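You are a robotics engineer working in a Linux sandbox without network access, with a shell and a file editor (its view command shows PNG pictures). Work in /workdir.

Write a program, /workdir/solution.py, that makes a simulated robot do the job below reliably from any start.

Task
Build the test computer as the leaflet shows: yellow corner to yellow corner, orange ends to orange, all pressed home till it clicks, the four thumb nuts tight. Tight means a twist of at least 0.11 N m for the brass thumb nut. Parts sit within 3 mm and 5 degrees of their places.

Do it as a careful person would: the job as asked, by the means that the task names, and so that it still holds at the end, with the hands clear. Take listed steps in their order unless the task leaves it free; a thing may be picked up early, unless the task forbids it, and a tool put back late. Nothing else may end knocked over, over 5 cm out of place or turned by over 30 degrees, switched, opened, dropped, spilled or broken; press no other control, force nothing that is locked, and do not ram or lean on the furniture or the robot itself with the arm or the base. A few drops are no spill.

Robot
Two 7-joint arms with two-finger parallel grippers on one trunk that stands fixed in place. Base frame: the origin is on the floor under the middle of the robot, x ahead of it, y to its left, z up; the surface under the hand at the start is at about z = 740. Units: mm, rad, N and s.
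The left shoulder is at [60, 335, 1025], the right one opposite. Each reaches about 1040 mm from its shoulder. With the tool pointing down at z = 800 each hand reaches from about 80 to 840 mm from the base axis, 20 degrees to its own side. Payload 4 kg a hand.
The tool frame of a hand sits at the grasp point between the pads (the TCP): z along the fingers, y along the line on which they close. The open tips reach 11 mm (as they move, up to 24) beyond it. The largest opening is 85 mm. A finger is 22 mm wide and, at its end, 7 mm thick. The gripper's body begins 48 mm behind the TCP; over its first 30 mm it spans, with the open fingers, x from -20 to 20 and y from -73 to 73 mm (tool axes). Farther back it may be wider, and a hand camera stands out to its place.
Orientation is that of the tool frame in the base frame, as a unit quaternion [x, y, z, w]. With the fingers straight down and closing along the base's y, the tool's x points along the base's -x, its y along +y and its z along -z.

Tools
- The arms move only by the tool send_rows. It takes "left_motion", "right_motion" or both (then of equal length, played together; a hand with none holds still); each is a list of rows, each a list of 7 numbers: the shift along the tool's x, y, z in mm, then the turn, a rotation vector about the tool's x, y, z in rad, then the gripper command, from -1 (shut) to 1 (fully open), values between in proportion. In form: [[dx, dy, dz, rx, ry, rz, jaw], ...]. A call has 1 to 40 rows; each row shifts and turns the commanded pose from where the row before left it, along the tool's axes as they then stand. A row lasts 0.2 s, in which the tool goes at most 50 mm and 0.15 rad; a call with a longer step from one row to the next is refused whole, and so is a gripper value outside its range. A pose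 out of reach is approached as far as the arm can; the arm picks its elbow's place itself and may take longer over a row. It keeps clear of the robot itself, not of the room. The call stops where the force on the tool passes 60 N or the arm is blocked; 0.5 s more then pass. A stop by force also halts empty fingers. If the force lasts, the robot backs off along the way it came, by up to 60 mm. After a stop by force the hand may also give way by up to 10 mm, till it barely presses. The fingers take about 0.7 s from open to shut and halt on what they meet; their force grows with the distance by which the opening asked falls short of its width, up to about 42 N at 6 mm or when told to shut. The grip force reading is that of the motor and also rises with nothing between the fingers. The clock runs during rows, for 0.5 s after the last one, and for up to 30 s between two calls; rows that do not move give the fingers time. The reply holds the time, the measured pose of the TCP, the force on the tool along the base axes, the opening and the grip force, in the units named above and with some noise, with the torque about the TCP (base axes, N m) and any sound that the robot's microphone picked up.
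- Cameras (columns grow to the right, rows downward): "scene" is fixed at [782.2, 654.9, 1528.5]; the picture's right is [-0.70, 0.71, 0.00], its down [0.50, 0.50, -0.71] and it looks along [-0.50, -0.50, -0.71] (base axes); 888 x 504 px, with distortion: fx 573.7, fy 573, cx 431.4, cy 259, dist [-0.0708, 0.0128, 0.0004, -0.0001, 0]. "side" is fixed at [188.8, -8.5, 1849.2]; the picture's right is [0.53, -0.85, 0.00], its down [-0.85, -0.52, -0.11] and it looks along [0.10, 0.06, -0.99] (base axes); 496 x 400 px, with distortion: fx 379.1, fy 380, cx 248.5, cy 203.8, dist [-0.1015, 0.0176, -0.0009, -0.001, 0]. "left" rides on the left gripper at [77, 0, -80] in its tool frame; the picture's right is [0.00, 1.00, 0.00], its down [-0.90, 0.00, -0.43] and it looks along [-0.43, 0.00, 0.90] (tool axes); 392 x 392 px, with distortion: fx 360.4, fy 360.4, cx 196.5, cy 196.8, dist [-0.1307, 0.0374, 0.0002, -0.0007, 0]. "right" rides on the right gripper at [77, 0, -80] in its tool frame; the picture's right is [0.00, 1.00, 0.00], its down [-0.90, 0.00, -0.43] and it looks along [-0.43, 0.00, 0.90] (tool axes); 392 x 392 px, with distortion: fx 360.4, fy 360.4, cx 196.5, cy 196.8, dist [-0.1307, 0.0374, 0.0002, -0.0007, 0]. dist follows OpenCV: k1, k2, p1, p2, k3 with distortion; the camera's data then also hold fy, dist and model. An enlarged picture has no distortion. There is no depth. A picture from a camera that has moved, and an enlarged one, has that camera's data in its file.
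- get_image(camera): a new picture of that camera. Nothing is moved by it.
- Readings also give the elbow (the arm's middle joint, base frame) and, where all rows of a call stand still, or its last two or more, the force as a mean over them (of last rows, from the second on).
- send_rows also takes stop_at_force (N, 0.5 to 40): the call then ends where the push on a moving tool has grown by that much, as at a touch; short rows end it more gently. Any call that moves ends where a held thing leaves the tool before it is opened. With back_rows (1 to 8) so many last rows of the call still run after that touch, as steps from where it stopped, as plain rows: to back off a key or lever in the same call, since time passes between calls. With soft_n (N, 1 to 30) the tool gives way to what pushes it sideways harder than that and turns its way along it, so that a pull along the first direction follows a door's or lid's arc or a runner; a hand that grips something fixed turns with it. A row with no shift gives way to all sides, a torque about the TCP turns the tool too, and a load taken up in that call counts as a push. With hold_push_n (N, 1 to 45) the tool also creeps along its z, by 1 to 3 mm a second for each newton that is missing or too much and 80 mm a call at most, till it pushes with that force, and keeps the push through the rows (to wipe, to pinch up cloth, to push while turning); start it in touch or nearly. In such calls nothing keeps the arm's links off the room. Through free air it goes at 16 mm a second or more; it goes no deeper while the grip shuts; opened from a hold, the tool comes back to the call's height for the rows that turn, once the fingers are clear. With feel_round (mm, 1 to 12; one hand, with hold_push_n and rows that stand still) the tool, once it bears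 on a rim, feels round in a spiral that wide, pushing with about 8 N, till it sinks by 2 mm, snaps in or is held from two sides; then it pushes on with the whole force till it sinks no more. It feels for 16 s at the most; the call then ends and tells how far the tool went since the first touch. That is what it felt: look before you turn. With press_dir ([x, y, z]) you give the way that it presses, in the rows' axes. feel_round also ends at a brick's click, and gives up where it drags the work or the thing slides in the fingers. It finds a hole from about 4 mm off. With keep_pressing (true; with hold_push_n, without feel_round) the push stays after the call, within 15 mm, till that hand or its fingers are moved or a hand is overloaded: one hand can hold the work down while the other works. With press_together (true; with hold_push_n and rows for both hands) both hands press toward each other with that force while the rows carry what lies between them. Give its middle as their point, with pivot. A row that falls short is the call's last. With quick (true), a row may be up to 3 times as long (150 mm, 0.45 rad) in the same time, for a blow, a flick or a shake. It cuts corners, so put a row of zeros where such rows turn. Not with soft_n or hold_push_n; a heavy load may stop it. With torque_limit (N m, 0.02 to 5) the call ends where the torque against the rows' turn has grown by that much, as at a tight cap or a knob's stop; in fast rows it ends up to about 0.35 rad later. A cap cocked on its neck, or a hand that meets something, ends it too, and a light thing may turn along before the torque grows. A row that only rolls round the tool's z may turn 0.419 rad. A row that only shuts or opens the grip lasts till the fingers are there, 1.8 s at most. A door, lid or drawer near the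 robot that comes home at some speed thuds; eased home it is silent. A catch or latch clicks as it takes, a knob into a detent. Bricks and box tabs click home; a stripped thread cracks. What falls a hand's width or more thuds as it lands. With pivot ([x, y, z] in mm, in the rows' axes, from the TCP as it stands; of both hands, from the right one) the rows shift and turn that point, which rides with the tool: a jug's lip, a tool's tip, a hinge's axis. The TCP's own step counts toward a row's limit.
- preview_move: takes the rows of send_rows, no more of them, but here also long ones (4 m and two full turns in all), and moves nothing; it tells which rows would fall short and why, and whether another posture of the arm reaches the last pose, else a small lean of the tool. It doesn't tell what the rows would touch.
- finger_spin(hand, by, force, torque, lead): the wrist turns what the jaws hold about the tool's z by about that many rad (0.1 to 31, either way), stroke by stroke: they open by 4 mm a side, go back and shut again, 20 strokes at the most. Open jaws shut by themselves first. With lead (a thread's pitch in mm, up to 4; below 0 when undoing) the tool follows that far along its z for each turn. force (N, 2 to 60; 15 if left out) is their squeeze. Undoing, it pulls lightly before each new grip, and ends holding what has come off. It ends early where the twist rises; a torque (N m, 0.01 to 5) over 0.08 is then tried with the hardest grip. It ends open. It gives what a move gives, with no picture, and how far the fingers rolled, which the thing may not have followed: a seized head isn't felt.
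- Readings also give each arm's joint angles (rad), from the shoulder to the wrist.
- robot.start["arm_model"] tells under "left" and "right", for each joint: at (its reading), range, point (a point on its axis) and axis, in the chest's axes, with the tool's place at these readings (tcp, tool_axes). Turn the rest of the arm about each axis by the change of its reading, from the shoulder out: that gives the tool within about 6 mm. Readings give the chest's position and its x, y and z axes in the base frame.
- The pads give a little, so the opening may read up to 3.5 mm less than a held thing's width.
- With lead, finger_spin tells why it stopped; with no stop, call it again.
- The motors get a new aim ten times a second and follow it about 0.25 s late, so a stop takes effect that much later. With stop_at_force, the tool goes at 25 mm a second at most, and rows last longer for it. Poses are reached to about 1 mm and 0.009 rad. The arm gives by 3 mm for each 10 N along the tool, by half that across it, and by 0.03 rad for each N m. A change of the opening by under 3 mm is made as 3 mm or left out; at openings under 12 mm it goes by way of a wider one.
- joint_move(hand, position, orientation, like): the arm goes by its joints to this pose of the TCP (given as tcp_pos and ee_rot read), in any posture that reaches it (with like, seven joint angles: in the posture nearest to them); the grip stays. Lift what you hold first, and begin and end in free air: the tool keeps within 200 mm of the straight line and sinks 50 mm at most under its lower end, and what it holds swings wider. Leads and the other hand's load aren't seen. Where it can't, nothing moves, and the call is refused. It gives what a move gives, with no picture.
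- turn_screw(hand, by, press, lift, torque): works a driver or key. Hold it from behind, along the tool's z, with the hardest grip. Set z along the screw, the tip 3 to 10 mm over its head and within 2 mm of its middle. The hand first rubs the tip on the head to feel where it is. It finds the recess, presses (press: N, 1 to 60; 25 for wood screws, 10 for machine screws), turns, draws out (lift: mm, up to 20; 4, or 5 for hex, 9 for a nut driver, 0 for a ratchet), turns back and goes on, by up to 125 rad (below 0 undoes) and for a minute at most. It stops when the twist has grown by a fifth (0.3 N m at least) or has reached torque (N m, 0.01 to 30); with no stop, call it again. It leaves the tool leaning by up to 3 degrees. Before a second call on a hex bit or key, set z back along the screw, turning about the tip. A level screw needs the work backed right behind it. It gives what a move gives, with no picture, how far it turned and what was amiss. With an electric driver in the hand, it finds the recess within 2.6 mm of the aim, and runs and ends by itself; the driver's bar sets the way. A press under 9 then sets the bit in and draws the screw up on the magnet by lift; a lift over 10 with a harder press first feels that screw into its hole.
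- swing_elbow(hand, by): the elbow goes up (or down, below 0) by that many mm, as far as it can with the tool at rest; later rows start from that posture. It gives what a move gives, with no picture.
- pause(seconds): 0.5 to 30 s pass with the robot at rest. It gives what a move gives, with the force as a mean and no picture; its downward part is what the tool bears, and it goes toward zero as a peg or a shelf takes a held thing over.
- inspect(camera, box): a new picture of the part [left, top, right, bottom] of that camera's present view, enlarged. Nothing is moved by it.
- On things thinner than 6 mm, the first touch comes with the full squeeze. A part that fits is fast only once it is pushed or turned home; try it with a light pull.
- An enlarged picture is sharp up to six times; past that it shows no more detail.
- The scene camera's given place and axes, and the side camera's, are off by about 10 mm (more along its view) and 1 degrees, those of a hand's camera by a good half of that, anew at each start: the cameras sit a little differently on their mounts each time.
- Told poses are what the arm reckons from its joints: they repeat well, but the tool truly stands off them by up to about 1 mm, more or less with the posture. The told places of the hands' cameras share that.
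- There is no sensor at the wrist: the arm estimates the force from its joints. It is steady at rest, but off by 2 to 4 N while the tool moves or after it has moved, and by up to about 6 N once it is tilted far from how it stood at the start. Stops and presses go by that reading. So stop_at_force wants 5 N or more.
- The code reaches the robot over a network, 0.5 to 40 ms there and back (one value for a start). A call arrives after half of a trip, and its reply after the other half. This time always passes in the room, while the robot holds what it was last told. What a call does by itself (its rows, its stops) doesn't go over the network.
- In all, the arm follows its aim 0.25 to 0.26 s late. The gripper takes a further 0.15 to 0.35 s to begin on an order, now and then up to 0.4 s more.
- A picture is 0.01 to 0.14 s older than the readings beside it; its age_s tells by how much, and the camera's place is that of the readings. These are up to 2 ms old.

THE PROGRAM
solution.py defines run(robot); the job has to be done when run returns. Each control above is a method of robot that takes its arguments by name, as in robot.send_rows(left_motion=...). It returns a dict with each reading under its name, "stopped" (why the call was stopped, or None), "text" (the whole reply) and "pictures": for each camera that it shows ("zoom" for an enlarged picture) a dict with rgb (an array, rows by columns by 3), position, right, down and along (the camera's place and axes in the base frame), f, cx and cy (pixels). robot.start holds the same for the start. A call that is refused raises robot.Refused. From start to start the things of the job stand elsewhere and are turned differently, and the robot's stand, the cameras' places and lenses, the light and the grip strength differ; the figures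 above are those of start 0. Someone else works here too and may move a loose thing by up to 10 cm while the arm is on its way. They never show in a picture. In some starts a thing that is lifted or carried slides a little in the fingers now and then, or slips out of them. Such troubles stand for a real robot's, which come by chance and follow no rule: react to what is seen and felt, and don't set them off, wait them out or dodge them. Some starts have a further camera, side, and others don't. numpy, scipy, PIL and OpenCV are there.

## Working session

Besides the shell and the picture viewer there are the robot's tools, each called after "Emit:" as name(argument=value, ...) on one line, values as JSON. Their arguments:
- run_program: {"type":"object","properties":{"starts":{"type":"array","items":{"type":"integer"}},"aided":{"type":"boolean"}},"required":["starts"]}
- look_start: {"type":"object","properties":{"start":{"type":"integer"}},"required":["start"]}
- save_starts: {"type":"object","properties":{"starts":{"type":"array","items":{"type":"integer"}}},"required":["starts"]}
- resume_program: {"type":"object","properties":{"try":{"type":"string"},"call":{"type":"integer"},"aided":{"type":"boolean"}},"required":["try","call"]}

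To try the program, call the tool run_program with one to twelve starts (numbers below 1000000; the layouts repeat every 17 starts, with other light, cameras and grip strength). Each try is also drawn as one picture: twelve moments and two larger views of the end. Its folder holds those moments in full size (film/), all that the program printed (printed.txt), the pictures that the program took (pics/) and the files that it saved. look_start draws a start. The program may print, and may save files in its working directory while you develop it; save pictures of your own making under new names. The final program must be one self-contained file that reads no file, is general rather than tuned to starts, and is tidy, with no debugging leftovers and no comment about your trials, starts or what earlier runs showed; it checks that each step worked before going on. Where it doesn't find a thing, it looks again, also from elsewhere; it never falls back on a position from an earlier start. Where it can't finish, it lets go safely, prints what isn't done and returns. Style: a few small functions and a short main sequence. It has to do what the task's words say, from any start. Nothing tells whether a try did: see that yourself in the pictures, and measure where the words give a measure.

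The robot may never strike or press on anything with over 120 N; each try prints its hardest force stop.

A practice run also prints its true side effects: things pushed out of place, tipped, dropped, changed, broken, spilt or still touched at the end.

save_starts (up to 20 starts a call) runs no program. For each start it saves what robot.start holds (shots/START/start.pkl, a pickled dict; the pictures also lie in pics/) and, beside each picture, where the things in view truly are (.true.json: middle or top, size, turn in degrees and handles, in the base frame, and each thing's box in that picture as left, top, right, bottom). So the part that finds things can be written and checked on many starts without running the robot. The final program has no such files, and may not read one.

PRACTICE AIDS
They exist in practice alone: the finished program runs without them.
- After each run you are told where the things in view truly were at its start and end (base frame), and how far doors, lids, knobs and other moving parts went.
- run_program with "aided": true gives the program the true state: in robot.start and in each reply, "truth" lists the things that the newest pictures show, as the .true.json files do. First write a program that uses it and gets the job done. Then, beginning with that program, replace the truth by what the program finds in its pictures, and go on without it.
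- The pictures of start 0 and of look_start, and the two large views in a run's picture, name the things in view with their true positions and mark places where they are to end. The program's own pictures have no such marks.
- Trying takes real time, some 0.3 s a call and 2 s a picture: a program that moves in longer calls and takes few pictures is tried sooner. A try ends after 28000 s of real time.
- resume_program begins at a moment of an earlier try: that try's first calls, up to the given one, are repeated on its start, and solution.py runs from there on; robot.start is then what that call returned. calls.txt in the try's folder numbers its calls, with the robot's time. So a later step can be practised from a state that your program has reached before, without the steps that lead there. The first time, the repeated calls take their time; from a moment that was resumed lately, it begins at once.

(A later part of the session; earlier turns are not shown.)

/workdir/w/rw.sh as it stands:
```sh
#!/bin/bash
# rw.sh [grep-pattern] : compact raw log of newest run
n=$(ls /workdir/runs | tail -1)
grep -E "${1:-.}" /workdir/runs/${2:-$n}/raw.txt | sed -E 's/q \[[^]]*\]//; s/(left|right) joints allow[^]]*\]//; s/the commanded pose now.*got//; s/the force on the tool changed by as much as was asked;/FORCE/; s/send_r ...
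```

Emit:
run_program(starts=[26,28,29,31,32,35,38,67])

```text
start 26: the program ran to its end; ended at 2657 s after 1931 calls; force stops 0; side effects: rig wifi on the floor; picture: runs/026_start26/film.png
truly, at the start (base frame, mm): green mainboard middle [608.0, 35.0, 782.0], turned -90.0 degrees; processor middle [490.0, -440.0, 767.0], turned -90.0 degrees; brass thumb nut middle [462.0, 164.0, 758.0], turned 65.0 degrees; brass thumb nut middle [377.0, 46.0, 747.0], turned 59.0 degrees; brass thumb nut middle [405.0, 128.0, 758.0], turned -50.0 degrees; brass thumb nut middle [404.0, -47.0, 758.0], turned -55.0 degrees; socket frame middle [486.0, -522.0, 764.0], turned -90.0 degrees; chipset heat sink middle [384.0, -659.0, 754.0], turned -135.0 degrees; wireless module middle [385.0, -492.0, 754.0], turned -59.0 degrees; security module middle [420.0, -495.0, 769.0], turned -90.0 degrees; beeper module middle [445.0, -608.0, 757.0], turned -38.0 degrees; boot stick middle [420.0, -605.0, 778.0], turned -90.0 degrees; white memory module middle [593.0, -586.0, 769.0], turned -90.0 degrees; white memory module middle [593.0, -634.0, 769.0], turned -90.0 degrees; tower cooler middle [603.0, -445.0, 808.0], turned -90.0 degrees; cooler fan middle [603.0, -528.0, 792.0], turned -90.0 degrees
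truly, at the end (base frame, mm): green mainboard middle [548.0, -233.0, 794.0], turned -90.0 degrees; processor middle [526.0, -238.0, 784.0], turned -90.0 degrees; brass thumb nut middle [462.0, -137.0, 790.0], turned 132.0 degrees; brass thumb nut middle [634.0, -136.0, 790.0], turned -54.0 degrees; brass thumb nut middle [405.0, 128.0, 758.0], turned -50.0 degrees; brass thumb nut middle [600.0, -329.0, 790.0], turned -1.0 degrees; socket frame middle [526.0, -238.0, 782.0], turned -90.0 degrees; chipset heat sink middle [595.0, -218.0, 788.0], turned -90.0 degrees; wireless module middle [311.0, 7.0, 4.0], turned 13.0 degrees; security module middle [420.0, -495.0, 769.0], turned -90.0 degrees; beeper module middle [445.0, -608.0, 757.0], turned -38.0 degrees; boot stick middle [420.0, -605.0, 778.0], turned -90.0 degrees; white memory module middle [593.0, -586.0, 769.0], turned -90.0 degrees; white memory module middle [593.0, -634.0, 769.0], turned -90.0 degrees; tower cooler middle [603.0, -445.0, 808.0], turned -90.0 degrees; cooler fan middle [603.0, -528.0, 792.0], turned -90.0 degrees
Attempt 1: the thumb nut has left the fingers.
Attempt 2: the thumb nut stays 8.3 mm off its seat.
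Attempt 1: the thumb nut stays 8.9 mm off its seat.
Attempt 2: the thumb nut stays 9.5 mm off its seat.
Attempt 3: the thumb nut has left the fingers.
Attempt 4: the fingers missed the thumb nut.
Attempt 5: the fingers missed the thumb nut.
Attempt 6: the thumb nut stays 5.8 mm off its seat.
Attempt 7: the thumb nut stays 6.6 mm off its seat.
Attempt 1: the fingers missed the wireless module.
Attempt 2: the wireless module has left the fingers.
Attempt 3: the wireless module was not found.
Attempt 4: the wireless module was not found.
Attempt 5: the wireless module was not found.
Attempt 6: the wireless module was not found.
Attempt 7: the wireless module was not found.
Attempt 8: the wireless module was not found.
Attempt 9: the wireless module was not found.
Attempt 10: the wireless module was not found.
Stopped: the wireless module could not be mounted. Not mounted: wireless module, security module, beeper module, boot stick, memory module, memory module, tower cooler, cooler fan, video card, thumb nut.

start 28: the program ran to its end; ended at 1837 s after 1130 calls; force stops 0; side effects: none; picture: runs/026_start28/film.png
truly, at the start (base frame, mm): green mainboard middle [458.0, 385.0, 782.0], turned -90.0 degrees; processor middle [340.0, -90.0, 767.0], turned -90.0 degrees; brass thumb nut middle [323.0, 398.0, 758.0], turned 36.0 degrees; brass thumb nut middle [254.0, 445.0, 758.0], turned -72.0 degrees; brass thumb nut middle [291.0, 497.0, 758.0], turned -174.0 degrees; brass thumb nut middle [258.0, 325.0, 758.0], turned 102.0 degrees; socket frame middle [336.0, -172.0, 764.0], turned -90.0 degrees; chipset heat sink middle [267.0, -290.0, 760.0], turned -2.0 degrees; wireless module middle [229.0, -161.0, 752.0], turned 41.0 degrees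; security module middle [270.0, -145.0, 769.0], turned -90.0 degrees; beeper module middle [295.0, -227.0, 757.0], turned -65.0 degrees; boot stick middle [270.0, -255.0, 778.0], turned -90.0 degrees; white memory module middle [443.0, -236.0, 769.0], turned -90.0 degrees; white memory module middle [443.0, -284.0, 769.0], turned -90.0 degrees; tower cooler middle [453.0, -95.0, 808.0], turned -90.0 degrees; cooler fan middle [453.0, -178.0, 792.0], turned -90.0 degrees
truly, at the end (base frame, mm): green mainboard middle [398.0, 117.0, 794.0], turned -90.0 degrees; processor middle [375.0, 112.0, 784.0], turned -90.0 degrees; brass thumb nut middle [484.0, 213.0, 790.0], turned -7.0 degrees; brass thumb nut middle [312.0, 213.0, 790.0], turned -77.0 degrees; brass thumb nut middle [291.0, 497.0, 758.0], turned -174.0 degrees; brass thumb nut middle [450.0, 21.0, 790.0], turned -54.0 degrees; socket frame middle [376.0, 112.0, 782.0], turned -90.0 degrees; chipset heat sink middle [445.0, 132.0, 788.0], turned 89.0 degrees; wireless module middle [438.0, 55.0, 796.0], turned -90.0 degrees; security module middle [445.0, 92.0, 793.0], turned -90.0 degrees; beeper module middle [471.0, 174.0, 784.0], turned 180.0 degrees; boot stick middle [270.0, -255.0, 778.0], turned -90.0 degrees; white memory module middle [443.0, -236.0, 769.0], turned -90.0 degrees; white memory module middle [443.0, -284.0, 769.0], turned -90.0 degrees; tower cooler middle [453.0, -95.0, 808.0], turned -90.0 degrees; cooler fan middle [453.0, -178.0, 792.0], turned -90.0 degrees
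Attempt 1: the beeper module has left the fingers.
Attempt 2: no way was found to get hold of the beeper module.
Attempt 3: no way was found to get hold of the beeper module.
Attempt 4: no way was found to get hold of the beeper module.
Attempt 5: no way was found to get hold of the beeper module.
Attempt 6: the beeper module is not where it was.
Attempt 7: no way was found to get hold of the beeper module.
Attempt 8: the fingers missed the beeper module.
Attempt 9: no way was found to get hold of the beeper module.
Attempt 10: no way was found to get hold of the beeper module.
Stopped: the beeper module could not be mounted. Not mounted: beeper module, boot stick, memory module, memory module, tower cooler, cooler fan, video card, thumb nut.

start 29: the program ran to its end; ended at 1894 s after 1141 calls; force stops 0; side effects: none; picture: runs/026_start29/film.png
truly, at the start (base frame, mm): green mainboard middle [608.0, -65.0, 782.0], turned -90.0 degrees; processor middle [490.0, -540.0, 767.0], turned -90.0 degrees; brass thumb nut middle [480.0, 59.0, 758.0], turned 20.0 degrees; brass thumb nut middle [410.0, -83.0, 758.0], turned 140.0 degrees; brass thumb nut middle [392.0, -40.0, 758.0], turned -27.0 degrees; brass thumb nut middle [700.0, -257.0, 758.0], turned 21.0 degrees; socket frame middle [486.0, -622.0, 764.0], turned -90.0 degrees; chipset heat sink middle [461.0, -764.0, 754.0], turned -112.0 degrees; wireless module middle [384.0, -497.0, 754.0], turned -59.0 degrees; security module middle [420.0, -595.0, 769.0], turned -90.0 degrees; beeper module middle [398.0, -769.0, 752.0], turned -74.0 degrees; boot stick middle [420.0, -705.0, 778.0], turned -90.0 degrees; white memory module middle [593.0, -686.0, 769.0], turned -90.0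 degrees; white memory module middle [593.0, -734.0, 769.0], turned -90.0 degrees; tower cooler middle [603.0, -545.0, 808.0], turned -90.0 degrees; cooler fan middle [603.0, -628.0, 792.0], turned -90.0 degrees
truly, at the end (base frame, mm): green mainboard middle [548.0, -332.0, 794.0], turned -90.0 degrees; processor middle [526.0, -337.0, 784.0], turned -90.0 degrees; brass thumb nut middle [462.0, -236.0, 790.0], turned 21.0 degrees; brass thumb nut middle [600.0, -428.0, 790.0], turned -174.0 degrees; brass thumb nut middle [634.0, -236.0, 790.0], turned -40.0 degrees; brass thumb nut middle [700.0, -256.0, 758.0], turned 21.0 degrees; socket frame middle [526.0, -337.0, 782.0], turned 0.0 degrees; chipset heat sink middle [595.0, -317.0, 788.0], turned -90.0 degrees; wireless module middle [588.0, -394.0, 796.0], turned 89.0 degrees; security module middle [595.0, -356.0, 793.0], turned -90.0 degrees; beeper module middle [631.0, -265.0, 790.0], turned -90.0 degrees; boot stick middle [464.0, -312.0, 802.0], turned -90.0 degrees; white memory module middle [543.0, -268.0, 798.0], turned -90.0 degrees; white memory module middle [543.0, -249.0, 798.0], turned -90.0 degrees; tower cooler middle [526.0, -322.0, 836.0], turned -90.0 degrees; cooler fan middle [526.0, -304.0, 854.0], turned -90.0 degrees
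Attempt 1: the boot stick has left the fingers.
Attempt 1: the video card stays 6.4 mm off its seat.
Attempt 2: the video card stays 7.5 mm off its seat.
Attempt 3: the video card stays 6.7 mm off its seat.
Attempt 4: the video card stays 7.6 mm off its seat.
Attempt 5: the video card stays 6.6 mm off its seat.
Attempt 6: the video card stays 6.7 mm off its seat.
Attempt 7: the video card stays 6.8 mm off its seat.
Attempt 8: the video card stays 9.1 mm off its seat.
Attempt 9: the video card stays 6.3 mm off its seat.
Attempt 10: the video card stays 7.7 mm off its seat.
Stopped: the video card could not be mounted. Not mounted: video card, thumb nut.

start 31: the program ran to its end; ended at 4114 s after 2580 calls; force stops 0; side effects: none; picture: runs/026_start31/film.png
truly, at the start (base frame, mm): green mainboard middle [458.0, 285.0, 782.0], turned -90.0 degrees; processor middle [340.0, -190.0, 767.0], turned -90.0 degrees; brass thumb nut middle [334.0, 353.0, 758.0], turned 147.0 degrees; brass thumb nut middle [265.0, 266.0, 758.0], turned -137.0 degrees; brass thumb nut middle [241.0, 409.0, 758.0], turned 124.0 degrees; brass thumb nut middle [258.0, 92.0, 758.0], turned -23.0 degrees; socket frame middle [336.0, -272.0, 764.0], turned -90.0 degrees; chipset heat sink middle [336.0, -355.0, 765.0], turned -90.0 degrees; wireless module middle [253.0, -145.0, 755.0], turned 117.0 degrees; security module middle [270.0, -245.0, 769.0], turned -90.0 degrees; beeper module middle [229.0, -108.0, 746.0], turned -100.0 degrees; boot stick middle [270.0, -355.0, 778.0], turned -90.0 degrees; white memory module middle [443.0, -336.0, 769.0], turned -90.0 degrees; white memory module middle [443.0, -384.0, 769.0], turned -90.0 degrees; tower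 cooler middle [453.0, -195.0, 808.0], turned -90.0 degrees; cooler fan middle [453.0, -278.0, 792.0], turned -90.0 degrees
truly, at the end (base frame, mm): green mainboard middle [398.0, 17.0, 794.0], turned -90.0 degrees; processor middle [375.0, 12.0, 784.0], turned -90.0 degrees; brass thumb nut middle [484.0, 113.0, 790.0], turned -17.0 degrees; brass thumb nut middle [265.0, 266.0, 758.0], turned -137.0 degrees; brass thumb nut middle [312.0, 113.0, 790.0], turned 150.0 degrees; brass thumb nut middle [450.0, -79.0, 790.0], turned 7.0 degrees; socket frame middle [376.0, 12.0, 782.0], turned 0.0 degrees; chipset heat sink middle [445.0, 31.0, 788.0], turned -90.0 degrees; wireless module middle [437.0, -45.0, 796.0], turned -90.0 degrees; security module middle [444.0, -8.0, 793.0], turned 90.0 degrees; beeper module middle [458.0, 58.0, 784.0], turned -65.0 degrees; boot stick middle [270.0, -355.0, 778.0], turned -90.0 degrees; white memory module middle [443.0, -336.0, 769.0], turned -90.0 degrees; white memory module middle [443.0, -384.0, 769.0], turned -90.0 degrees; tower cooler middle [453.0, -195.0, 808.0], turned -90.0 degrees; cooler fan middle [453.0, -278.0, 792.0], turned -90.0 degrees
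Attempt 1: the thumb nut stays 3.8 mm off its seat.
Attempt 1: the processor has left the fingers.
Attempt 2: the processor is not where it was.
Attempt 3: the fingers missed the processor.
Attempt 4: the processor is not where it was.
Attempt 5: the fingers missed the processor.
Attempt 6: no way was found to get hold of the processor.
Attempt 1: no free way for the right arm.
Attempt 2: no free way for the right arm.
Attempt 3: no free way for the right arm.
Attempt 4: out of the right arm's reach.
Attempt 5: the wireless module has left the fingers.
Attempt 6: no free way for the right arm.
Attempt 1: the beeper module has left the fingers.
Attempt 2: no way was found to get hold of the beeper module.
Attempt 3: no way was found to get hold of the beeper module.
Attempt 4: the beeper module is not where it was.
Attempt 5: no way was found to get hold of the beeper module.
Attempt 6: no way was found to get hold of the beeper module.
Attempt 7: the beeper module is not where it was.
Attempt 8: no way was found to get hold of the beeper module.
Attempt 9: no way was found to get hold of the beeper module.
Attempt 10: no way was found to get hold of the beeper module.
Stopped: the beeper module could not be mounted. Not mounted: beeper module, boot stick, memory module, memory module, tower cooler, cooler fan, video card, thumb nut.

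start 32: the program ran to its end; ended at 2958 s after 1927 calls; force stops 0; side effects: none; picture: runs/026_start32/film.png
truly, at the start (base frame, mm): green mainboard middle [458.0, 235.0, 782.0], turned -90.0 degrees; processor middle [340.0, -240.0, 767.0], turned -90.0 degrees; brass thumb nut middle [241.0, 202.0, 758.0], turned -144.0 degrees; brass thumb nut middle [289.0, 294.0, 758.0], turned 38.0 degrees; brass thumb nut middle [333.0, 272.0, 758.0], turned 108.0 degrees; brass thumb nut middle [240.0, 52.0, 758.0], turned 30.0 degrees; socket frame middle [336.0, -322.0, 764.0], turned -90.0 degrees; chipset heat sink middle [324.0, -457.0, 756.0], turned 94.0 degrees; wireless module middle [231.0, -248.0, 752.0], turned 28.0 degrees; security module middle [270.0, -295.0, 769.0], turned -90.0 degrees; beeper module middle [373.0, -489.0, 746.0], turned 111.0 degrees; boot stick middle [270.0, -405.0, 778.0], turned -90.0 degrees; white memory module middle [443.0, -386.0, 769.0], turned -90.0 degrees; white memory module middle [443.0, -434.0, 769.0], turned -90.0 degrees; tower cooler middle [452.0, -241.0, 785.0], turned -108.0 degrees; cooler fan middle [453.0, -328.0, 792.0], turned -90.0 degrees
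truly, at the end (base frame, mm): green mainboard middle [397.0, -33.0, 794.0], turned -90.0 degrees; processor middle [375.0, -39.0, 784.0], turned -90.0 degrees; brass thumb nut middle [484.0, 63.0, 790.0], turned 105.0 degrees; brass thumb nut middle [312.0, 63.0, 790.0], turned 75.0 degrees; brass thumb nut middle [479.0, -149.0, 870.0], turned -18.0 degrees; brass thumb nut middle [450.0, -129.0, 790.0], turned -30.0 degrees; socket frame middle [375.0, -38.0, 782.0], turned 0.0 degrees; chipset heat sink middle [444.0, -18.0, 788.0], turned -90.0 degrees; wireless module middle [437.0, -95.0, 796.0], turned 90.0 degrees; boot stick middle [313.0, -13.0, 802.0], turned -90.0 degrees; white memory module middle [392.0, 30.0, 797.0], turned -90.0 degrees; white memory module middle [392.0, 49.0, 797.0], turned -90.0 degrees; tower cooler middle [375.0, -24.0, 836.0], turned -90.0 degrees; cooler fan middle [375.0, -5.0, 854.0], turned -90.0 degrees; small video card middle [478.0, -72.0, 821.0], turned -90.0 degrees; teal t-shirt middle [363.0, 540.0, 774.0], its own corners (two of the hem, then the upper outer ends) [[250.0, 574.0, 747.0], [358.0, 483.0, 746.0], [371.0, 498.0, 758.0], [324.0, 615.0, 745.0]], the middle of its top edge [426.0, 511.0, 749.0], 19% lying open
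Attempt 1: the fingers missed the thumb nut.
Attempt 1: the chipset heat sink is not where it was.
Attempt 2: the chipset heat sink was not found.
Attempt 3: the chipset heat sink was not found.
Attempt 4: the chipset heat sink is not where it was.
Attempt 5: the chipset heat sink is not where it was.
Attempt 1: the video card stays 6.9 mm off its seat.
Attempt 2: the video card stays 7.8 mm off its seat.
Attempt 3: the video card stays 6.0 mm off its seat.
Attempt 4: the video card stays 6.5 mm off its seat.
Attempt 5: the video card stays 7.0 mm off its seat.
The computer is built.

start 35: the program ran to its end; ended at 2307 s after 1291 calls; force stops 0; side effects: rig card is still touched; picture: runs/026_start35/film.png
truly, at the start (base frame, mm): green mainboard middle [458.0, 285.0, 782.0], turned -90.0 degrees; processor middle [340.0, -190.0, 767.0], turned -90.0 degrees; brass thumb nut middle [318.0, 377.0, 758.0], turned 158.0 degrees; brass thumb nut middle [280.0, 293.0, 758.0], turned -161.0 degrees; brass thumb nut middle [217.0, 295.0, 748.0], turned 90.0 degrees; brass thumb nut middle [252.0, 201.0, 758.0], turned -69.0 degrees; socket frame middle [336.0, -272.0, 764.0], turned -90.0 degrees; chipset heat sink middle [336.0, -355.0, 765.0], turned -90.0 degrees; wireless module middle [260.0, -126.0, 755.0], turned 142.0 degrees; security module middle [270.0, -245.0, 769.0], turned -90.0 degrees; beeper module middle [230.0, -220.0, 751.0], turned 147.0 degrees; boot stick middle [270.0, -355.0, 778.0], turned -90.0 degrees; white memory module middle [443.0, -336.0, 769.0], turned -90.0 degrees; white memory module middle [443.0, -384.0, 769.0], turned -90.0 degrees; tower cooler middle [517.0, -197.0, 792.0], turned 177.0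 degrees; cooler fan middle [453.0, -278.0, 792.0], turned -90.0 degrees
truly, at the end (base frame, mm): green mainboard middle [398.0, 18.0, 794.0], turned -90.0 degrees; processor middle [376.0, 13.0, 784.0], turned -90.0 degrees; brass thumb nut middle [318.0, 377.0, 758.0], turned 158.0 degrees; brass thumb nut middle [484.0, 114.0, 790.0], turned -133.0 degrees; brass thumb nut middle [312.0, 113.0, 790.0], turned 29.0 degrees; brass thumb nut middle [450.0, -78.0, 790.0], turned -132.0 degrees; socket frame middle [376.0, 13.0, 782.0], turned 0.0 degrees; chipset heat sink middle [445.0, 33.0, 788.0], turned -90.0 degrees; wireless module middle [438.0, -44.0, 796.0], turned 91.0 degrees; security module middle [445.0, -7.0, 793.0], turned 90.0 degrees; beeper module middle [481.0, 84.0, 790.0], turned -90.0 degrees; boot stick middle [314.0, 38.0, 802.0], turned -89.0 degrees; white memory module middle [393.0, 82.0, 797.0], turned -90.0 degrees; white memory module middle [393.0, 101.0, 798.0], turned -90.0 degrees; tower cooler middle [376.0, 27.0, 836.0], turned -90.0 degrees; cooler fan middle [376.0, 46.0, 854.0], turned -90.0 degrees
Attempt 1: the beeper module is not where it was.
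Attempt 2: the beeper module has left the fingers.
Attempt 1: the memory module has left the fingers.
Attempt 1: no free way for the right arm.
Attempt 2: no free way for the right arm.
Attempt 3: no free way for the right arm.
Attempt 4: no free way for the right arm.
Attempt 1: the video card has left the fingers.
Attempt 2: the video card stays 7.5 mm off its seat.
Attempt 3: the video card stays 7.8 mm off its seat.
Attempt 4: the video card stays 7.6 mm off its seat.
Attempt 5: the video card stays 7.8 mm off its seat.
Attempt 6: the video card stays 8.0 mm off its seat.
Attempt 7: the video card stays 8.1 mm off its seat.
Attempt 8: the video card stays 8.1 mm off its seat.
Attempt 9: the video card stays 7.6 mm off its seat.
Attempt 10: the video card stays 7.5 mm off its seat.
Stopped: the video card could not be mounted. Not mounted: video card, thumb nut.

start 38: the program ran to its end; ended at 1581 s after 972 calls; force stops 0; side effects: none; picture: runs/026_start38/film.png
truly, at the start (base frame, mm): green mainboard middle [458.0, 235.0, 782.0], turned -90.0 degrees; processor middle [340.0, -240.0, 767.0], turned -90.0 degrees; brass thumb nut middle [229.0, 271.0, 747.0], turned -26.0 degrees; brass thumb nut middle [267.0, 240.0, 758.0], turned 163.0 degrees; brass thumb nut middle [328.0, 244.0, 758.0], turned -15.0 degrees; brass thumb nut middle [255.0, 142.0, 758.0], turned 139.0 degrees; socket frame middle [336.0, -322.0, 764.0], turned -90.0 degrees; chipset heat sink middle [307.0, -407.0, 761.0], turned -114.0 degrees; wireless module middle [247.0, -258.0, 755.0], turned 26.0 degrees; security module middle [270.0, -295.0, 769.0], turned -90.0 degrees; beeper module middle [292.0, -201.0, 757.0], turned 91.0 degrees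; boot stick middle [270.0, -405.0, 778.0], turned -90.0 degrees; white memory module middle [443.0, -386.0, 769.0], turned -90.0 degrees; white memory module middle [443.0, -434.0, 769.0], turned -90.0 degrees; tower cooler middle [453.0, -245.0, 808.0], turned -90.0 degrees; cooler fan middle [453.0, -328.0, 792.0], turned -90.0 degrees
truly, at the end (base frame, mm): green mainboard middle [398.0, -33.0, 794.0], turned -90.0 degrees; processor middle [376.0, -37.0, 784.0], turned -90.0 degrees; brass thumb nut middle [229.0, 271.0, 747.0], turned -26.0 degrees; brass thumb nut middle [485.0, 63.0, 790.0], turned 26.0 degrees; brass thumb nut middle [313.0, 63.0, 790.0], turned -78.0 degrees; brass thumb nut middle [450.0, -129.0, 790.0], turned 157.0 degrees; socket frame middle [376.0, -38.0, 782.0], turned 0.0 degrees; chipset heat sink middle [445.0, -18.0, 788.0], turned -90.0 degrees; wireless module middle [438.0, -94.0, 796.0], turned 90.0 degrees; security module middle [445.0, -58.0, 793.0], turned 90.0 degrees; beeper module middle [482.0, 33.0, 791.0], turned 90.0 degrees; boot stick middle [314.0, -12.0, 802.0], turned -90.0 degrees; white memory module middle [394.0, 30.0, 798.0], turned -90.0 degrees; white memory module middle [394.0, 43.0, 801.0], turned -90.0 degrees; tower cooler middle [453.0, -245.0, 808.0], turned -90.0 degrees; cooler fan middle [453.0, -328.0, 792.0], turned -90.0 degrees
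Attempt 1: the memory module did not click.
Attempt 2: the fingers missed the memory module.
Attempt 3: the fingers missed the memory module.
Attempt 4: the fingers missed the memory module.
Attempt 5: the fingers missed the memory module.
Attempt 6: the fingers missed the memory module.
Attempt 7: the fingers missed the memory module.
Attempt 8: the fingers missed the memory module.
Attempt 9: the fingers missed the memory module.
Attempt 10: the fingers missed the memory module.
Stopped: the memory module could not be mounted. Not mounted: memory module, tower cooler, cooler fan, video card, thumb nut.

start 67: the program ran to its end; ended at 1310 s after 886 calls; force stops 0; side effects: none; picture: runs/026_start67/film.png
truly, at the start (base frame, mm): green mainboard middle [458.0, 185.0, 782.0], turned -90.0 degrees; processor middle [340.0, -290.0, 767.0], turned -90.0 degrees; brass thumb nut middle [317.0, 290.0, 758.0], turned -37.0 degrees; brass thumb nut middle [210.0, 212.0, 748.0], turned 91.0 degrees; brass thumb nut middle [342.0, 190.0, 758.0], turned 85.0 degrees; brass thumb nut middle [242.0, 54.0, 758.0], turned 148.0 degrees; socket frame middle [336.0, -372.0, 764.0], turned -90.0 degrees; chipset heat sink middle [226.0, -380.0, 751.0], turned -97.0 degrees; wireless module middle [219.0, -296.0, 744.0], turned 89.0 degrees; security module middle [270.0, -345.0, 769.0], turned -90.0 degrees; beeper module middle [249.0, -487.0, 757.0], turned -40.0 degrees; boot stick middle [270.0, -455.0, 778.0], turned -90.0 degrees; white memory module middle [443.0, -436.0, 769.0], turned -90.0 degrees; white memory module middle [443.0, -484.0, 769.0], turned -90.0 degrees; tower cooler middle [453.0, -295.0, 808.0], turned -90.0 degrees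; cooler fan middle [453.0, -378.0, 792.0], turned -90.0 degrees
truly, at the end (base frame, mm): green mainboard middle [398.0, -83.0, 794.0], turned -90.0 degrees; processor middle [376.0, -88.0, 784.0], turned -90.0 degrees; brass thumb nut middle [317.0, 290.0, 758.0], turned -37.0 degrees; brass thumb nut middle [484.0, 13.0, 790.0], turned -29.0 degrees; brass thumb nut middle [312.0, 13.0, 790.0], turned 52.0 degrees; brass thumb nut middle [450.0, -179.0, 790.0], turned -108.0 degrees; socket frame middle [376.0, -88.0, 782.0], turned 0.0 degrees; chipset heat sink middle [445.0, -68.0, 788.0], turned 90.0 degrees; wireless module middle [438.0, -145.0, 796.0], turned -90.0 degrees; security module middle [445.0, -108.0, 793.0], turned -90.0 degrees; beeper module middle [358.0, 176.0, 757.0], turned -90.0 degrees; boot stick middle [270.0, -455.0, 778.0], turned -90.0 degrees; white memory module middle [443.0, -436.0, 769.0], turned -90.0 degrees; white memory module middle [443.0, -484.0, 769.0], turned -90.0 degrees; tower cooler middle [453.0, -295.0, 808.0], turned -90.0 degrees; cooler fan middle [453.0, -378.0, 792.0], turned -90.0 degrees
Attempt 1: no free way for the right arm.
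Attempt 2: no free way for the right arm.
Attempt 3: no free way for the right arm.
Attempt 4: no free way for the right arm.
Attempt 5: no free way for the right arm.
Attempt 6: the fingers missed the thumb nut.
Attempt 7: the other arm is in the way.
Attempt 1: no free way for the right arm.
Attempt 2: no free way for the right arm.
Attempt 3: no free way for the right arm.
Attempt 4: no free way for the right arm.
Attempt 5: no free way for the right arm.
Attempt 6: no free way for the right arm.
Attempt 7: no free way for the right arm.
Attempt 8: no free way for the right arm.
Attempt 9: no free way for the right arm.
Attempt 10: no free way for the right arm.
Stopped: the beeper module could not be mounted. Not mounted: beeper module, boot stick, memory module, memory module, tower cooler, cooler fan, video card, thumb nut.
```

```bash
cd /workdir; for d in runs/026_*; do echo "== $d"; grep -B6 "left the fingers" $d/log.txt | grep -vE "CHECKPOINT|watch|recognise" | sed -E 's/(left|right) joints allow[^]]*\]//' | cut -c1-175; done
```

```text
== runs/026_start26
[315 410 c47]   plan thumb nut [-172.1  279.8  -34.6] tilt 1 ready slant 1 right cost 5.3 w 16 open 30/30 slant at goal 0
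[318 416 c47]   refit grasp NUT moved [-0.2 -0.3 -0. ] [0.1 0.1 0. ] score 0.42
[323 423 c47]   grasped thumb nut width 15.7 of 16.0
[326 427 c48]     STOPPED send_rows stopped in row 5 (right hand): the held thing left the tool; the commanded pose is now the measured one
[326 427 c48]   TROUBLE send the thumb nut has left the fingers
--
[352 475 c54]   grasped thumb nut width 15.7 of 16.0
[357 480 c54]   refit check_hold NUT moved [ 0.8 -0.   0. ] [-0.4  2.4  0.3] score 0.44
[358 480 c54]   refit aim STUD moved [0.7 0.  0. ] [-0.  0.  0.] score 0.53
[363 486 c54]     feel place 7 True short by [-0.1 -0.4 16.3] F [-0.4  1.1  0.7]
[364 488 c54]   TROUBLE place the thumb nut stays 8.3 mm off its seat
[365 490 c54]     STOPPED send_rows stopped in row 6 (right hand): the held thing left the tool; the commanded pose is now the measured one
[365 490 c54]   TROUBLE send the thumb nut has left the fingers
--
[465 631 c62]   release thumb nut [-87.8 397.9 -22.7] tilt 0 F [ 1.4 -0.9  1. ] w 15.7
[487 662 c68]   plan thumb nut [-87.9 397.6 -23.3] tilt 1 ready slant 1 left cost 6.4 w 16 open 30/30 slant at goal 0
[491 674 c68]   refit grasp NUT moved [ 0.1  1.1 -0. ] [-0.1 -0.2  0. ] score 0.55
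[496 681 c68]   grasped thumb nut width 15.7 of 16.0
[497 683 c68]   TROUBLE send the thumb nut has left the fingers
--
[894 1301 c140]   side check 3 views 0.51 [ 0.5 -0.2  2.6] [ 0.2 -1.4 -0.1]
[899 1315 c140]   refit grasp WIRELESS moved [-1.9  1.9 -0. ] [ 0.   0.1 -0.3] score 0.43
[904 1322 c140]   grasped wireless module width 9.2 of 8.3
[904 1322 c140]   release wireless module [-88.7 222.5 216.3] tilt 78 F [ 1.4  1.8 -1.6] w 30.1
[909 1331 c140]     heard thud
[909 1331 c140]     STOPPED send_rows stopped in row 6 (left hand): the held thing left the tool; the commanded pose is now the measured one
[909 1331 c140]   TROUBLE send the wireless module has left the fingers
== runs/026_start28
[616 930 c109]   refit grasp BEEPER moved [-0.1  0.1  0.2] [ 0.  -0.5 -0.1] score 0.68
[621 937 c109]   grasped beeper module width 12.0 of 11.8
[627 946 c109]   refit check_hold BEEPER moved [-0.5  0.   0. ] [-1.3  1.3  4.7] score 0.39
[628 946 c109]   refit aim BOARD moved [0.8 0.8 0. ] [-0.  -0.  -0.1] score 0.66
[633 952 c109]     feel place 11 True short by [ 0.3  0.3 15.3] F [2.2 3.7 2.5]
[634 959 c109]     feel_round [475.9, 202.9, 815.2] [2.8, 3.8, -1.0]  the left tool went since the first touch: [-9.0, -0.6, -3.8] stopped in row 2 (left hand): the held thing
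[634 959 c109]   TROUBLE send the beeper module has left the fingers
== runs/026_start29
[619 946 c160]   plan boot stick [-127.3 -372.   -23.2] tilt 1 ready slant 1 right cost 2.3 w 8 open 22/22 slant at goal 0
[622 951 c160]   refit grasp BOOT_STICK moved [-0.3  0.5  0. ] [-0.8  0.4  1.3] score 0.73
[627 958 c160]   grasped boot stick width 8.1 of 7.5
[630 963 c160]     STOPPED send_rows stopped in row 9 (right hand): the held thing left the tool; the commanded pose is now the measured one
[630 963 c160]   TROUBLE send the boot stick has left the fingers
== runs/026_start31
[329 422 c45]   plan processor [ -57.8 -206.7  -13.6] tilt 0 ready slant 0 right cost 6.5 w 32 open 46/46 slant at goal 0
[332 426 c45]   refit grasp PROCESSOR moved [-0.6  0.2  0. ] [-0.2  0.1 -0. ] score 0.56
[337 434 c45]   grasped processor width 32.8 of 31.7
[340 438 c45]     STOPPED send_rows stopped in row 5 (right hand): the held thing left the tool; the commanded pose is now the measured one
[340 438 c45]   TROUBLE send the processor has left the fingers
--
[1096 1672 c330]   plan wireless module [-159.2 -168.3  -24. ] tilt 90 DETOUR slant 30 right cost 19.9 w 33 open 47/47 slant at goal 60
[1099 1685 c331]   refit grasp WIRELESS moved [ 0.1 -0.5  0.8] [-0.3 -0.1  0.2] score 0.65
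[1104 1693 c331]   grasped wireless module width 33.5 of 33.4
[1106 1695 c331]     STOPPED send_rows stopped in row 3 (right hand): the held thing left the tool; the commanded pose is now the measured one
[1106 1695 c331]   TROUBLE send the wireless module has left the fingers
--
[1301 2059 c376]   refit grasp BEEPER moved [ 0.3  0.2 -0. ] [ 0.  -0.2  0. ] score 0.55
[1306 2066 c376]   grasped beeper module width 11.7 of 11.8
[1313 2079 c376]   refit check_hold BEEPER moved [ 0.6 -0.  -0. ] [-5.8 -0.  -0.3] score 0.29
[1314 2079 c376]   refit aim BOARD moved [-0.4 -0.2  1. ] [-0.  -0.1 -0.1] score 0.55
[1319 2085 c376]     feel place 11 True short by [ 0.  -0.2 13.6] F [-0.1  2.7  3.2]
[1320 2090 c376]     feel_round [491.9, 104.1, 816.6] [0.4, 2.9, 1.1]  the left tool went since the first touch: [3.8, 1.9, -2.9] stopped in row 2 (left hand): the held thing 
[1320 2090 c376]   TROUBLE send the beeper module has left the fingers
== runs/026_start32
== runs/026_start35
[597 936 c218]   plan beeper module [   2.4 -235.6  -21.5] tilt 91 DETOUR slant 2 left cost 6.8 w 12 open 21/26 slant at goal 2
[603 961 c219]   refit grasp BEEPER moved [ 0.1 -0.1 -0. ] [-0.5  0.4 -0.2] score 0.52
[608 968 c219]   grasped beeper module width 12.0 of 11.8
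[611 975 c219]     heard thud
[611 975 c219]     STOPPED send_rows stopped in row 19 (left hand): the held thing left the tool; the commanded pose is now the measured one
[611 975 c219]   TROUBLE send the beeper module has left the fingers
--
[792 1335 c367]   plan memory module [  45.  -400.   -27.2] tilt 3 ready slant 3 right cost 6.3 w 6 open 20/15 slant at goal 1
[795 1340 c367]   refit grasp MEMORY moved [ 0.4 -0.6  0. ] [ 0.2 -0.1 -0.1] score 0.89
[800 1347 c367]   grasped memory module width 6.5 of 6.0
[803 1353 c367]     heard thud
[803 1353 c367]     STOPPED send_rows stopped in row 14 (right hand): the held thing left the tool; the commanded pose is now the measured one
[803 1353 c367]   TROUBLE send the memory module has left the fingers
--
[1002 1717 c417]   plan video card [ 160.8 -275.    -6.2] tilt 99 ready slant 14 right cost 3.2 w 66 open 80/78 slant at goal 46 left cost 6.3 w 17 open 31/31 slant at goal 1
[1005 1723 c418]   refit grasp CARD moved [ 1.2 -1.2  0. ] [ 0.4  0.3 -0.8] score 0.63
[1010 1731 c418]   grasped video card width 68.1 of 66.5
[1012 1734 c418]     STOPPED send_rows stopped in row 3 (right hand): the held thing left the tool; the commanded pose is now the measured one
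[1013 1739 c418]   TROUBLE send the video card has left the fingers
== runs/026_start38
== runs/026_start67
```

```bash
cd /workdir; r(){ W=170 w/rw.sh "^\[($2) " 026_start$1; echo; }; r 26 '32[3-6]'; r 26 '36[3-5]'; r 26 '49[5-7]'; r 29 '62[7-9]|630'; r 31 '33[7-9]|340'; r 31 '110[4-6]'; r 35 '60[89]|61[01]'; r 35 '80[0-3]'; r 35 '101[0-3]'; r 26 '90[4-9]'
```

```text
[323 423.3] r 1  [369.1, 47.4, 771.8] F [0.0, 0.0, -1.1] M [0.03, 0.12, 0.02] w 15.7 33.9  
[324 424.9] r 5 {'stop_at_force': 25} [368.7, 47.3, 785.0] F [0.6, -0.6, -1.3] M [0.05, 0.1, -0.1] w 15.7 33.9  
[325 426.0] r 3  [369.0, 47.8, 820.7] F [0.2, 0.5, -0.7] M [0.03, 0.06, 0.11] w 15.7 33.8  
[326 427.3] r 12  [490.8, -9.1, 822.1] F [-0.4, -0.2, -1.1] M [0.08, -0.08, 0.13] w 0.0 27.5   stopped in row 5 (right hand): the held thing left the tool; the commanded 

[363 486.3] r 17 {'stop_at_force': 7} [640.7, -135.0, 818.8] F [-0.4, 1.1, 0.7] M [-0.09, -0.11, -0.08] w 15.7 34.1   stopped in row 7 (right hand): FORCE 
[364 487.6] r 4  [640.9, -134.5, 837.1] F [-1.2, 1.2, 0.1] M [-0.15, -0.17, 0.14] w 15.7 34.1  
[365 489.5] r 7  [458.9, 17.4, 809.2] F [-0.3, 0.5, -0.2] M [0.0, -0.08, 0.07] w 0.0 25.4   stopped in row 6 (right hand): the held thing left the tool; the commanded pos

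[495 680.0] l 12 {'stop_at_force': 9} [460.2, 158.2, 782.6] F [-0.1, -0.8, 0.0] M [-0.03, -0.06, 0.02] w 30.4 0.0  
[496 681.1] l 1  [460.2, 158.2, 782.6] F [-0.1, -0.8, 0.1] M [-0.02, -0.05, 0.02] w 15.7 33.8  
[497 682.7] l 5 {'stop_at_force': 25} [460.6, 158.3, 795.8] F [0.2, 1.5, -1.4] M [-0.17, -0.35, -0.22] w 0.0 24.8   stopped in row 5 (left hand): the held thing left the 

[627 958.3] r 1  [419.6, -704.4, 805.1] F [1.0, -2.0, 3.3] M [0.44, 0.16, 0.0] w 8.1 44.6  
[628 959.8] r 5 {'stop_at_force': 25} [418.8, -704.6, 818.1] F [-0.7, -1.5, 0.7] M [0.23, -0.06, 0.0] w 8.1 44.7  
[629 960.9] r 3  [419.5, -704.3, 854.2] F [0.9, 0.0, 0.1] M [0.09, 0.25, -0.05] w 8.1 44.9  
[630 963.1] r 13  [489.1, -420.4, 895.3] F [-0.6, -1.1, 1.1] M [0.29, 0.0, -0.07] w 0.0 36.4   stopped in row 9 (right hand): the held thing left the tool; the commanded 

[337 434.5] r 1  [339.7, -189.6, 789.6] F [0.1, -1.0, 0.0] M [0.13, 0.15, -0.03] w 32.8 31.8  
[338 435.6] r 3 {'stop_at_force': 25} [340.3, -190.1, 796.3] F [-1.0, -0.1, 0.1] M [0.06, -0.01, -0.12] w 32.8 31.7  
[339 436.8] r 3  [339.6, -188.9, 832.8] F [-0.7, 0.0, -0.8] M [0.05, 0.0, -0.19] w 32.8 31.6  
[340 438.4] r 8  [378.4, -39.1, 868.0] F [-0.6, -0.8, 0.6] M [0.06, -0.18, 0.07] w 0.0 10.8   stopped in row 5 (right hand): the held thing left the tool; the commanded p

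[1104 1692.8] r 1  [250.1, -134.9, 776.6] F [-1.0, 0.1, 4.4] M [0.07, -0.35, 0.38] w 33.5 31.4  
[1105 1694.2] r 4 {'stop_at_force': 25} [249.8, -136.6, 785.7] F [-3.0, -1.6, 1.1] M [0.15, -0.3, 0.22] w 33.5 31.7  
[1106 1695.3] r 3  [249.7, -134.1, 822.2] F [-1.6, -0.8, 0.3] M [0.23, -0.26, 0.16] w 0.0 25.5   stopped in row 3 (right hand): the held thing left the tool; the commande

[608 968.0] l 1  [407.7, -195.3, 777.6] F [-0.6, -0.3, 0.1] M [0.11, -0.05, -0.03] w 12.0 29.0  
[609 969.4] l 4 {'stop_at_force': 25} [407.2, -196.0, 787.9] F [-1.0, -0.8, -1.1] M [0.15, -0.26, 0.01] w 12.0 28.5  
[610 970.5] l 3  [407.5, -194.7, 823.6] F [-0.1, -1.8, 0.3] M [0.13, 0.09, 0.1] w 12.0 29.3  
[611 974.8] l 19  [483.5, 48.1, 940.2] F [-1.6, -1.5, 0.9] M [0.09, -0.28, 0.16] w 0.0 23.0   heard: thud stopped in row 19 (left hand): the held thing left the tool; the

[800 1347.3] r 1  [442.8, -386.3, 805.8] F [0.7, 0.8, 4.2] M [-0.09, -0.08, 0.16] w 6.5 27.7  
[801 1348.6] r 4 {'stop_at_force': 25} [442.9, -385.7, 815.7] F [2.1, 0.4, 2.7] M [-0.19, 0.06, 0.05] w 6.5 28.1  
[802 1349.7] r 3  [442.9, -387.0, 852.2] F [-0.4, 1.5, 2.0] M [-0.3, -0.23, 0.07] w 6.5 27.6  
[803 1353.1] r 20  [468.1, -41.2, 955.2] F [0.1, -0.6, 3.4] M [-0.01, -0.19, 0.0] w 0.0 22.6   heard: thud stopped in row 14 (right hand): the held thing left the tool; t

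[1010 1731.2] r 1  [597.9, -286.0, 778.9] F [2.0, -0.1, 3.6] M [-0.34, -0.2, 0.07] w 68.1 28.7  
[1011 1732.7] r 5 {'stop_at_force': 25} [597.2, -286.1, 791.1] F [1.3, -1.0, -0.3] M [-0.25, -0.09, 0.02] w 68.1 28.7  
[1012 1733.8] r 3  [598.3, -286.1, 828.7] F [0.3, -0.5, 2.2] M [-0.21, -0.28, -0.05] w 47.3 2.4   stopped in row 3 (right hand): the held thing left the tool; the command
[1013 1738.7] r 21  [529.7, -113.6, 954.7] F [-0.5, 0.9, 2.8] M [-0.59, -0.35, 0.08] w 0.0 23.7  

[904 1322.3] l 1  [436.1, 32.7, 1010.8] F [-0.1, 0.7, -0.3] M [-0.25, 0.06, 0.14] w 9.2 33.6  
[905 1323.4] r 1  [443.2, -15.5, 1012.3] F [0.3, 2.2, -1.4] M [0.0, 0.1, 0.22] w 41.6 0.1  
[906 1324.5] r 3  [444.4, -26.1, 1017.7] F [0.6, 2.0, -3.7] M [0.24, 0.13, 0.27] w 41.6 0.0  
[907 1325.8] r 4  [443.9, -61.0, 1032.7] F [0.9, 0.8, -2.7] M [0.15, 0.23, 0.4] w 41.6 0.0  
[908 1329.2] r 14  [367.5, -458.6, 1094.2] F [-0.9, -0.1, 0.2] M [-0.05, 0.01, 0.03] w 41.6 0.0  
[909 1330.9] l 17  [479.7, -13.2, 1009.7] F [-2.1, 0.6, 2.1] M [0.17, -0.29, 0.24] w 0.0 27.3   heard: thud stopped in row 6 (left hand): the held thing left the tool; th
```

```bash
cd /workdir; for d in runs/026_*; do echo "== $d"; grep -E "refit check_hold|side check" $d/log.txt | python3 -c "
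import sys,re
for l in sys.stdin:
    v=[float(x) for x in re.findall(r'-?\d+\.\d*',l.split(']',1)[1])]
    if 'side' in l:
        if max(map(abs,v[1:4]))>1.2 or max(map(abs,v[4:7]))>3 or v[0]<.3: print(l.rstrip()[:120])
    elif max(map(abs,v[:3]))>1.5 or max(map(abs,v[3:6]))>3 or v[6]<.3: print(l.rstrip()[:120])
"; done
```

```text
== runs/026_start26
[737 1068 c118]   side check 1 views 0.69 [-1.  0.  3.] [-0.5  0.5  0.6]
[796 1145 c122]   refit check_hold FRAME moved [0.3 0.  0. ] [ 0.1 -3.7 -0.2] score 0.53
[886 1287 c139]   refit check_hold WIRELESS moved [ 0.7 -0.   0. ] [-0.3  0.7  0.1] score 0.29
[894 1301 c140]   side check 3 views 0.51 [ 0.5 -0.2  2.6] [ 0.2 -1.4 -0.1]
== runs/026_start28
[627 946 c109]   refit check_hold BEEPER moved [-0.5  0.   0. ] [-1.3  1.3  4.7] score 0.39
== runs/026_start29
[371 494 c40]   refit check_hold FRAME moved [ 0.9 -0.   0. ] [-0.2  4.7  0. ] score 0.76
[376 500 c41]   side check 2 views 0.71 [ 0.5 -0.1  1. ] [ 0.   4.5 -0.1]
[585 883 c159]   side check 3 views 0.54 [ 0.4  0.  -1.5] [-0.3 -0.5  0.1]
[880 1402 c186]   side check 3 views 0.61 [-1.3 -0.2 -0.8] [ 0.7  0.5 -0.3]
[1066 1725 c200]   side check 2 views 0.63 [-0.6  0.2 -3.5] [-0.1 -2.5 -0.2]
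[1123 1849 c211]   side check 2 views 0.64 [-0.2  0.1 -2. ] [-0.3 -0.9 -0. ]
== runs/026_start31
[1313 2079 c376]   refit check_hold BEEPER moved [ 0.6 -0.  -0. ] [-5.8 -0.  -0.3] score 0.29
== runs/026_start32
[1497 2170 c341]   refit check_hold BEEPER moved [-0.3  0.   0. ] [-2.7 -0.8  6.1] score 0.5
[1887 2891 c411]   side check 2 views 0.61 [0.1 0.  1.3] [-0.5 -0.  -0.2]
== runs/026_start35
[343 482 c72]   refit check_hold NUT moved [ 1.8 -0.1 -0. ] [-0.1  0.6  0.3] score 0.62
[351 497 c73]   side check 3 views 0.5 [ 1.5 -0.   1.4] [-0.2  0.4  0.2]
[480 699 c88]   side check 3 views 0.57 [ 0.9  0.  -1.7] [0.1 0.4 0. ]
[763 1270 c365]   refit check_hold MEMORY moved [1.7 0.1 0. ] [0.1 1.9 0.6] score 0.5
[767 1277 c366]   side check 2 views 0.49 [-0.  -0.1  4.3] [-0.4  0.3  0. ]
[839 1416 c378]   side check 3 views 0.61 [ 0.   0.  -1.3] [-0.6  0.7 -0.1]
[1042 1798 c427]   refit check_hold CARD moved [-0.3  0.1 -0. ] [ 0.2 -4.9 -0.1] score 0.79
[1052 1813 c428]   side check 3 views 0.52 [ 0.1 -0.1  2.8] [-0.  -5.6 -0.3]
[1081 1873 c429]   refit check_hold CARD moved [ 3. -0. -0.] [ 0.4  1.5 -0.2] score 0.43
[1089 1888 c430]   side check 3 views 0.62 [4.  0.1 4.1] [-0.1  9.3  0. ]
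[1195 2106 c437]   side check 3 views 0.58 [4.1 0.2 3.3] [-0.9  7.8  0.1]
== runs/026_start38
[560 801 c88]   refit check_hold BEEPER moved [ 0.3 -0.1  0. ] [ 4.5  0.1 -1.1] score 0.43
== runs/026_start67
```

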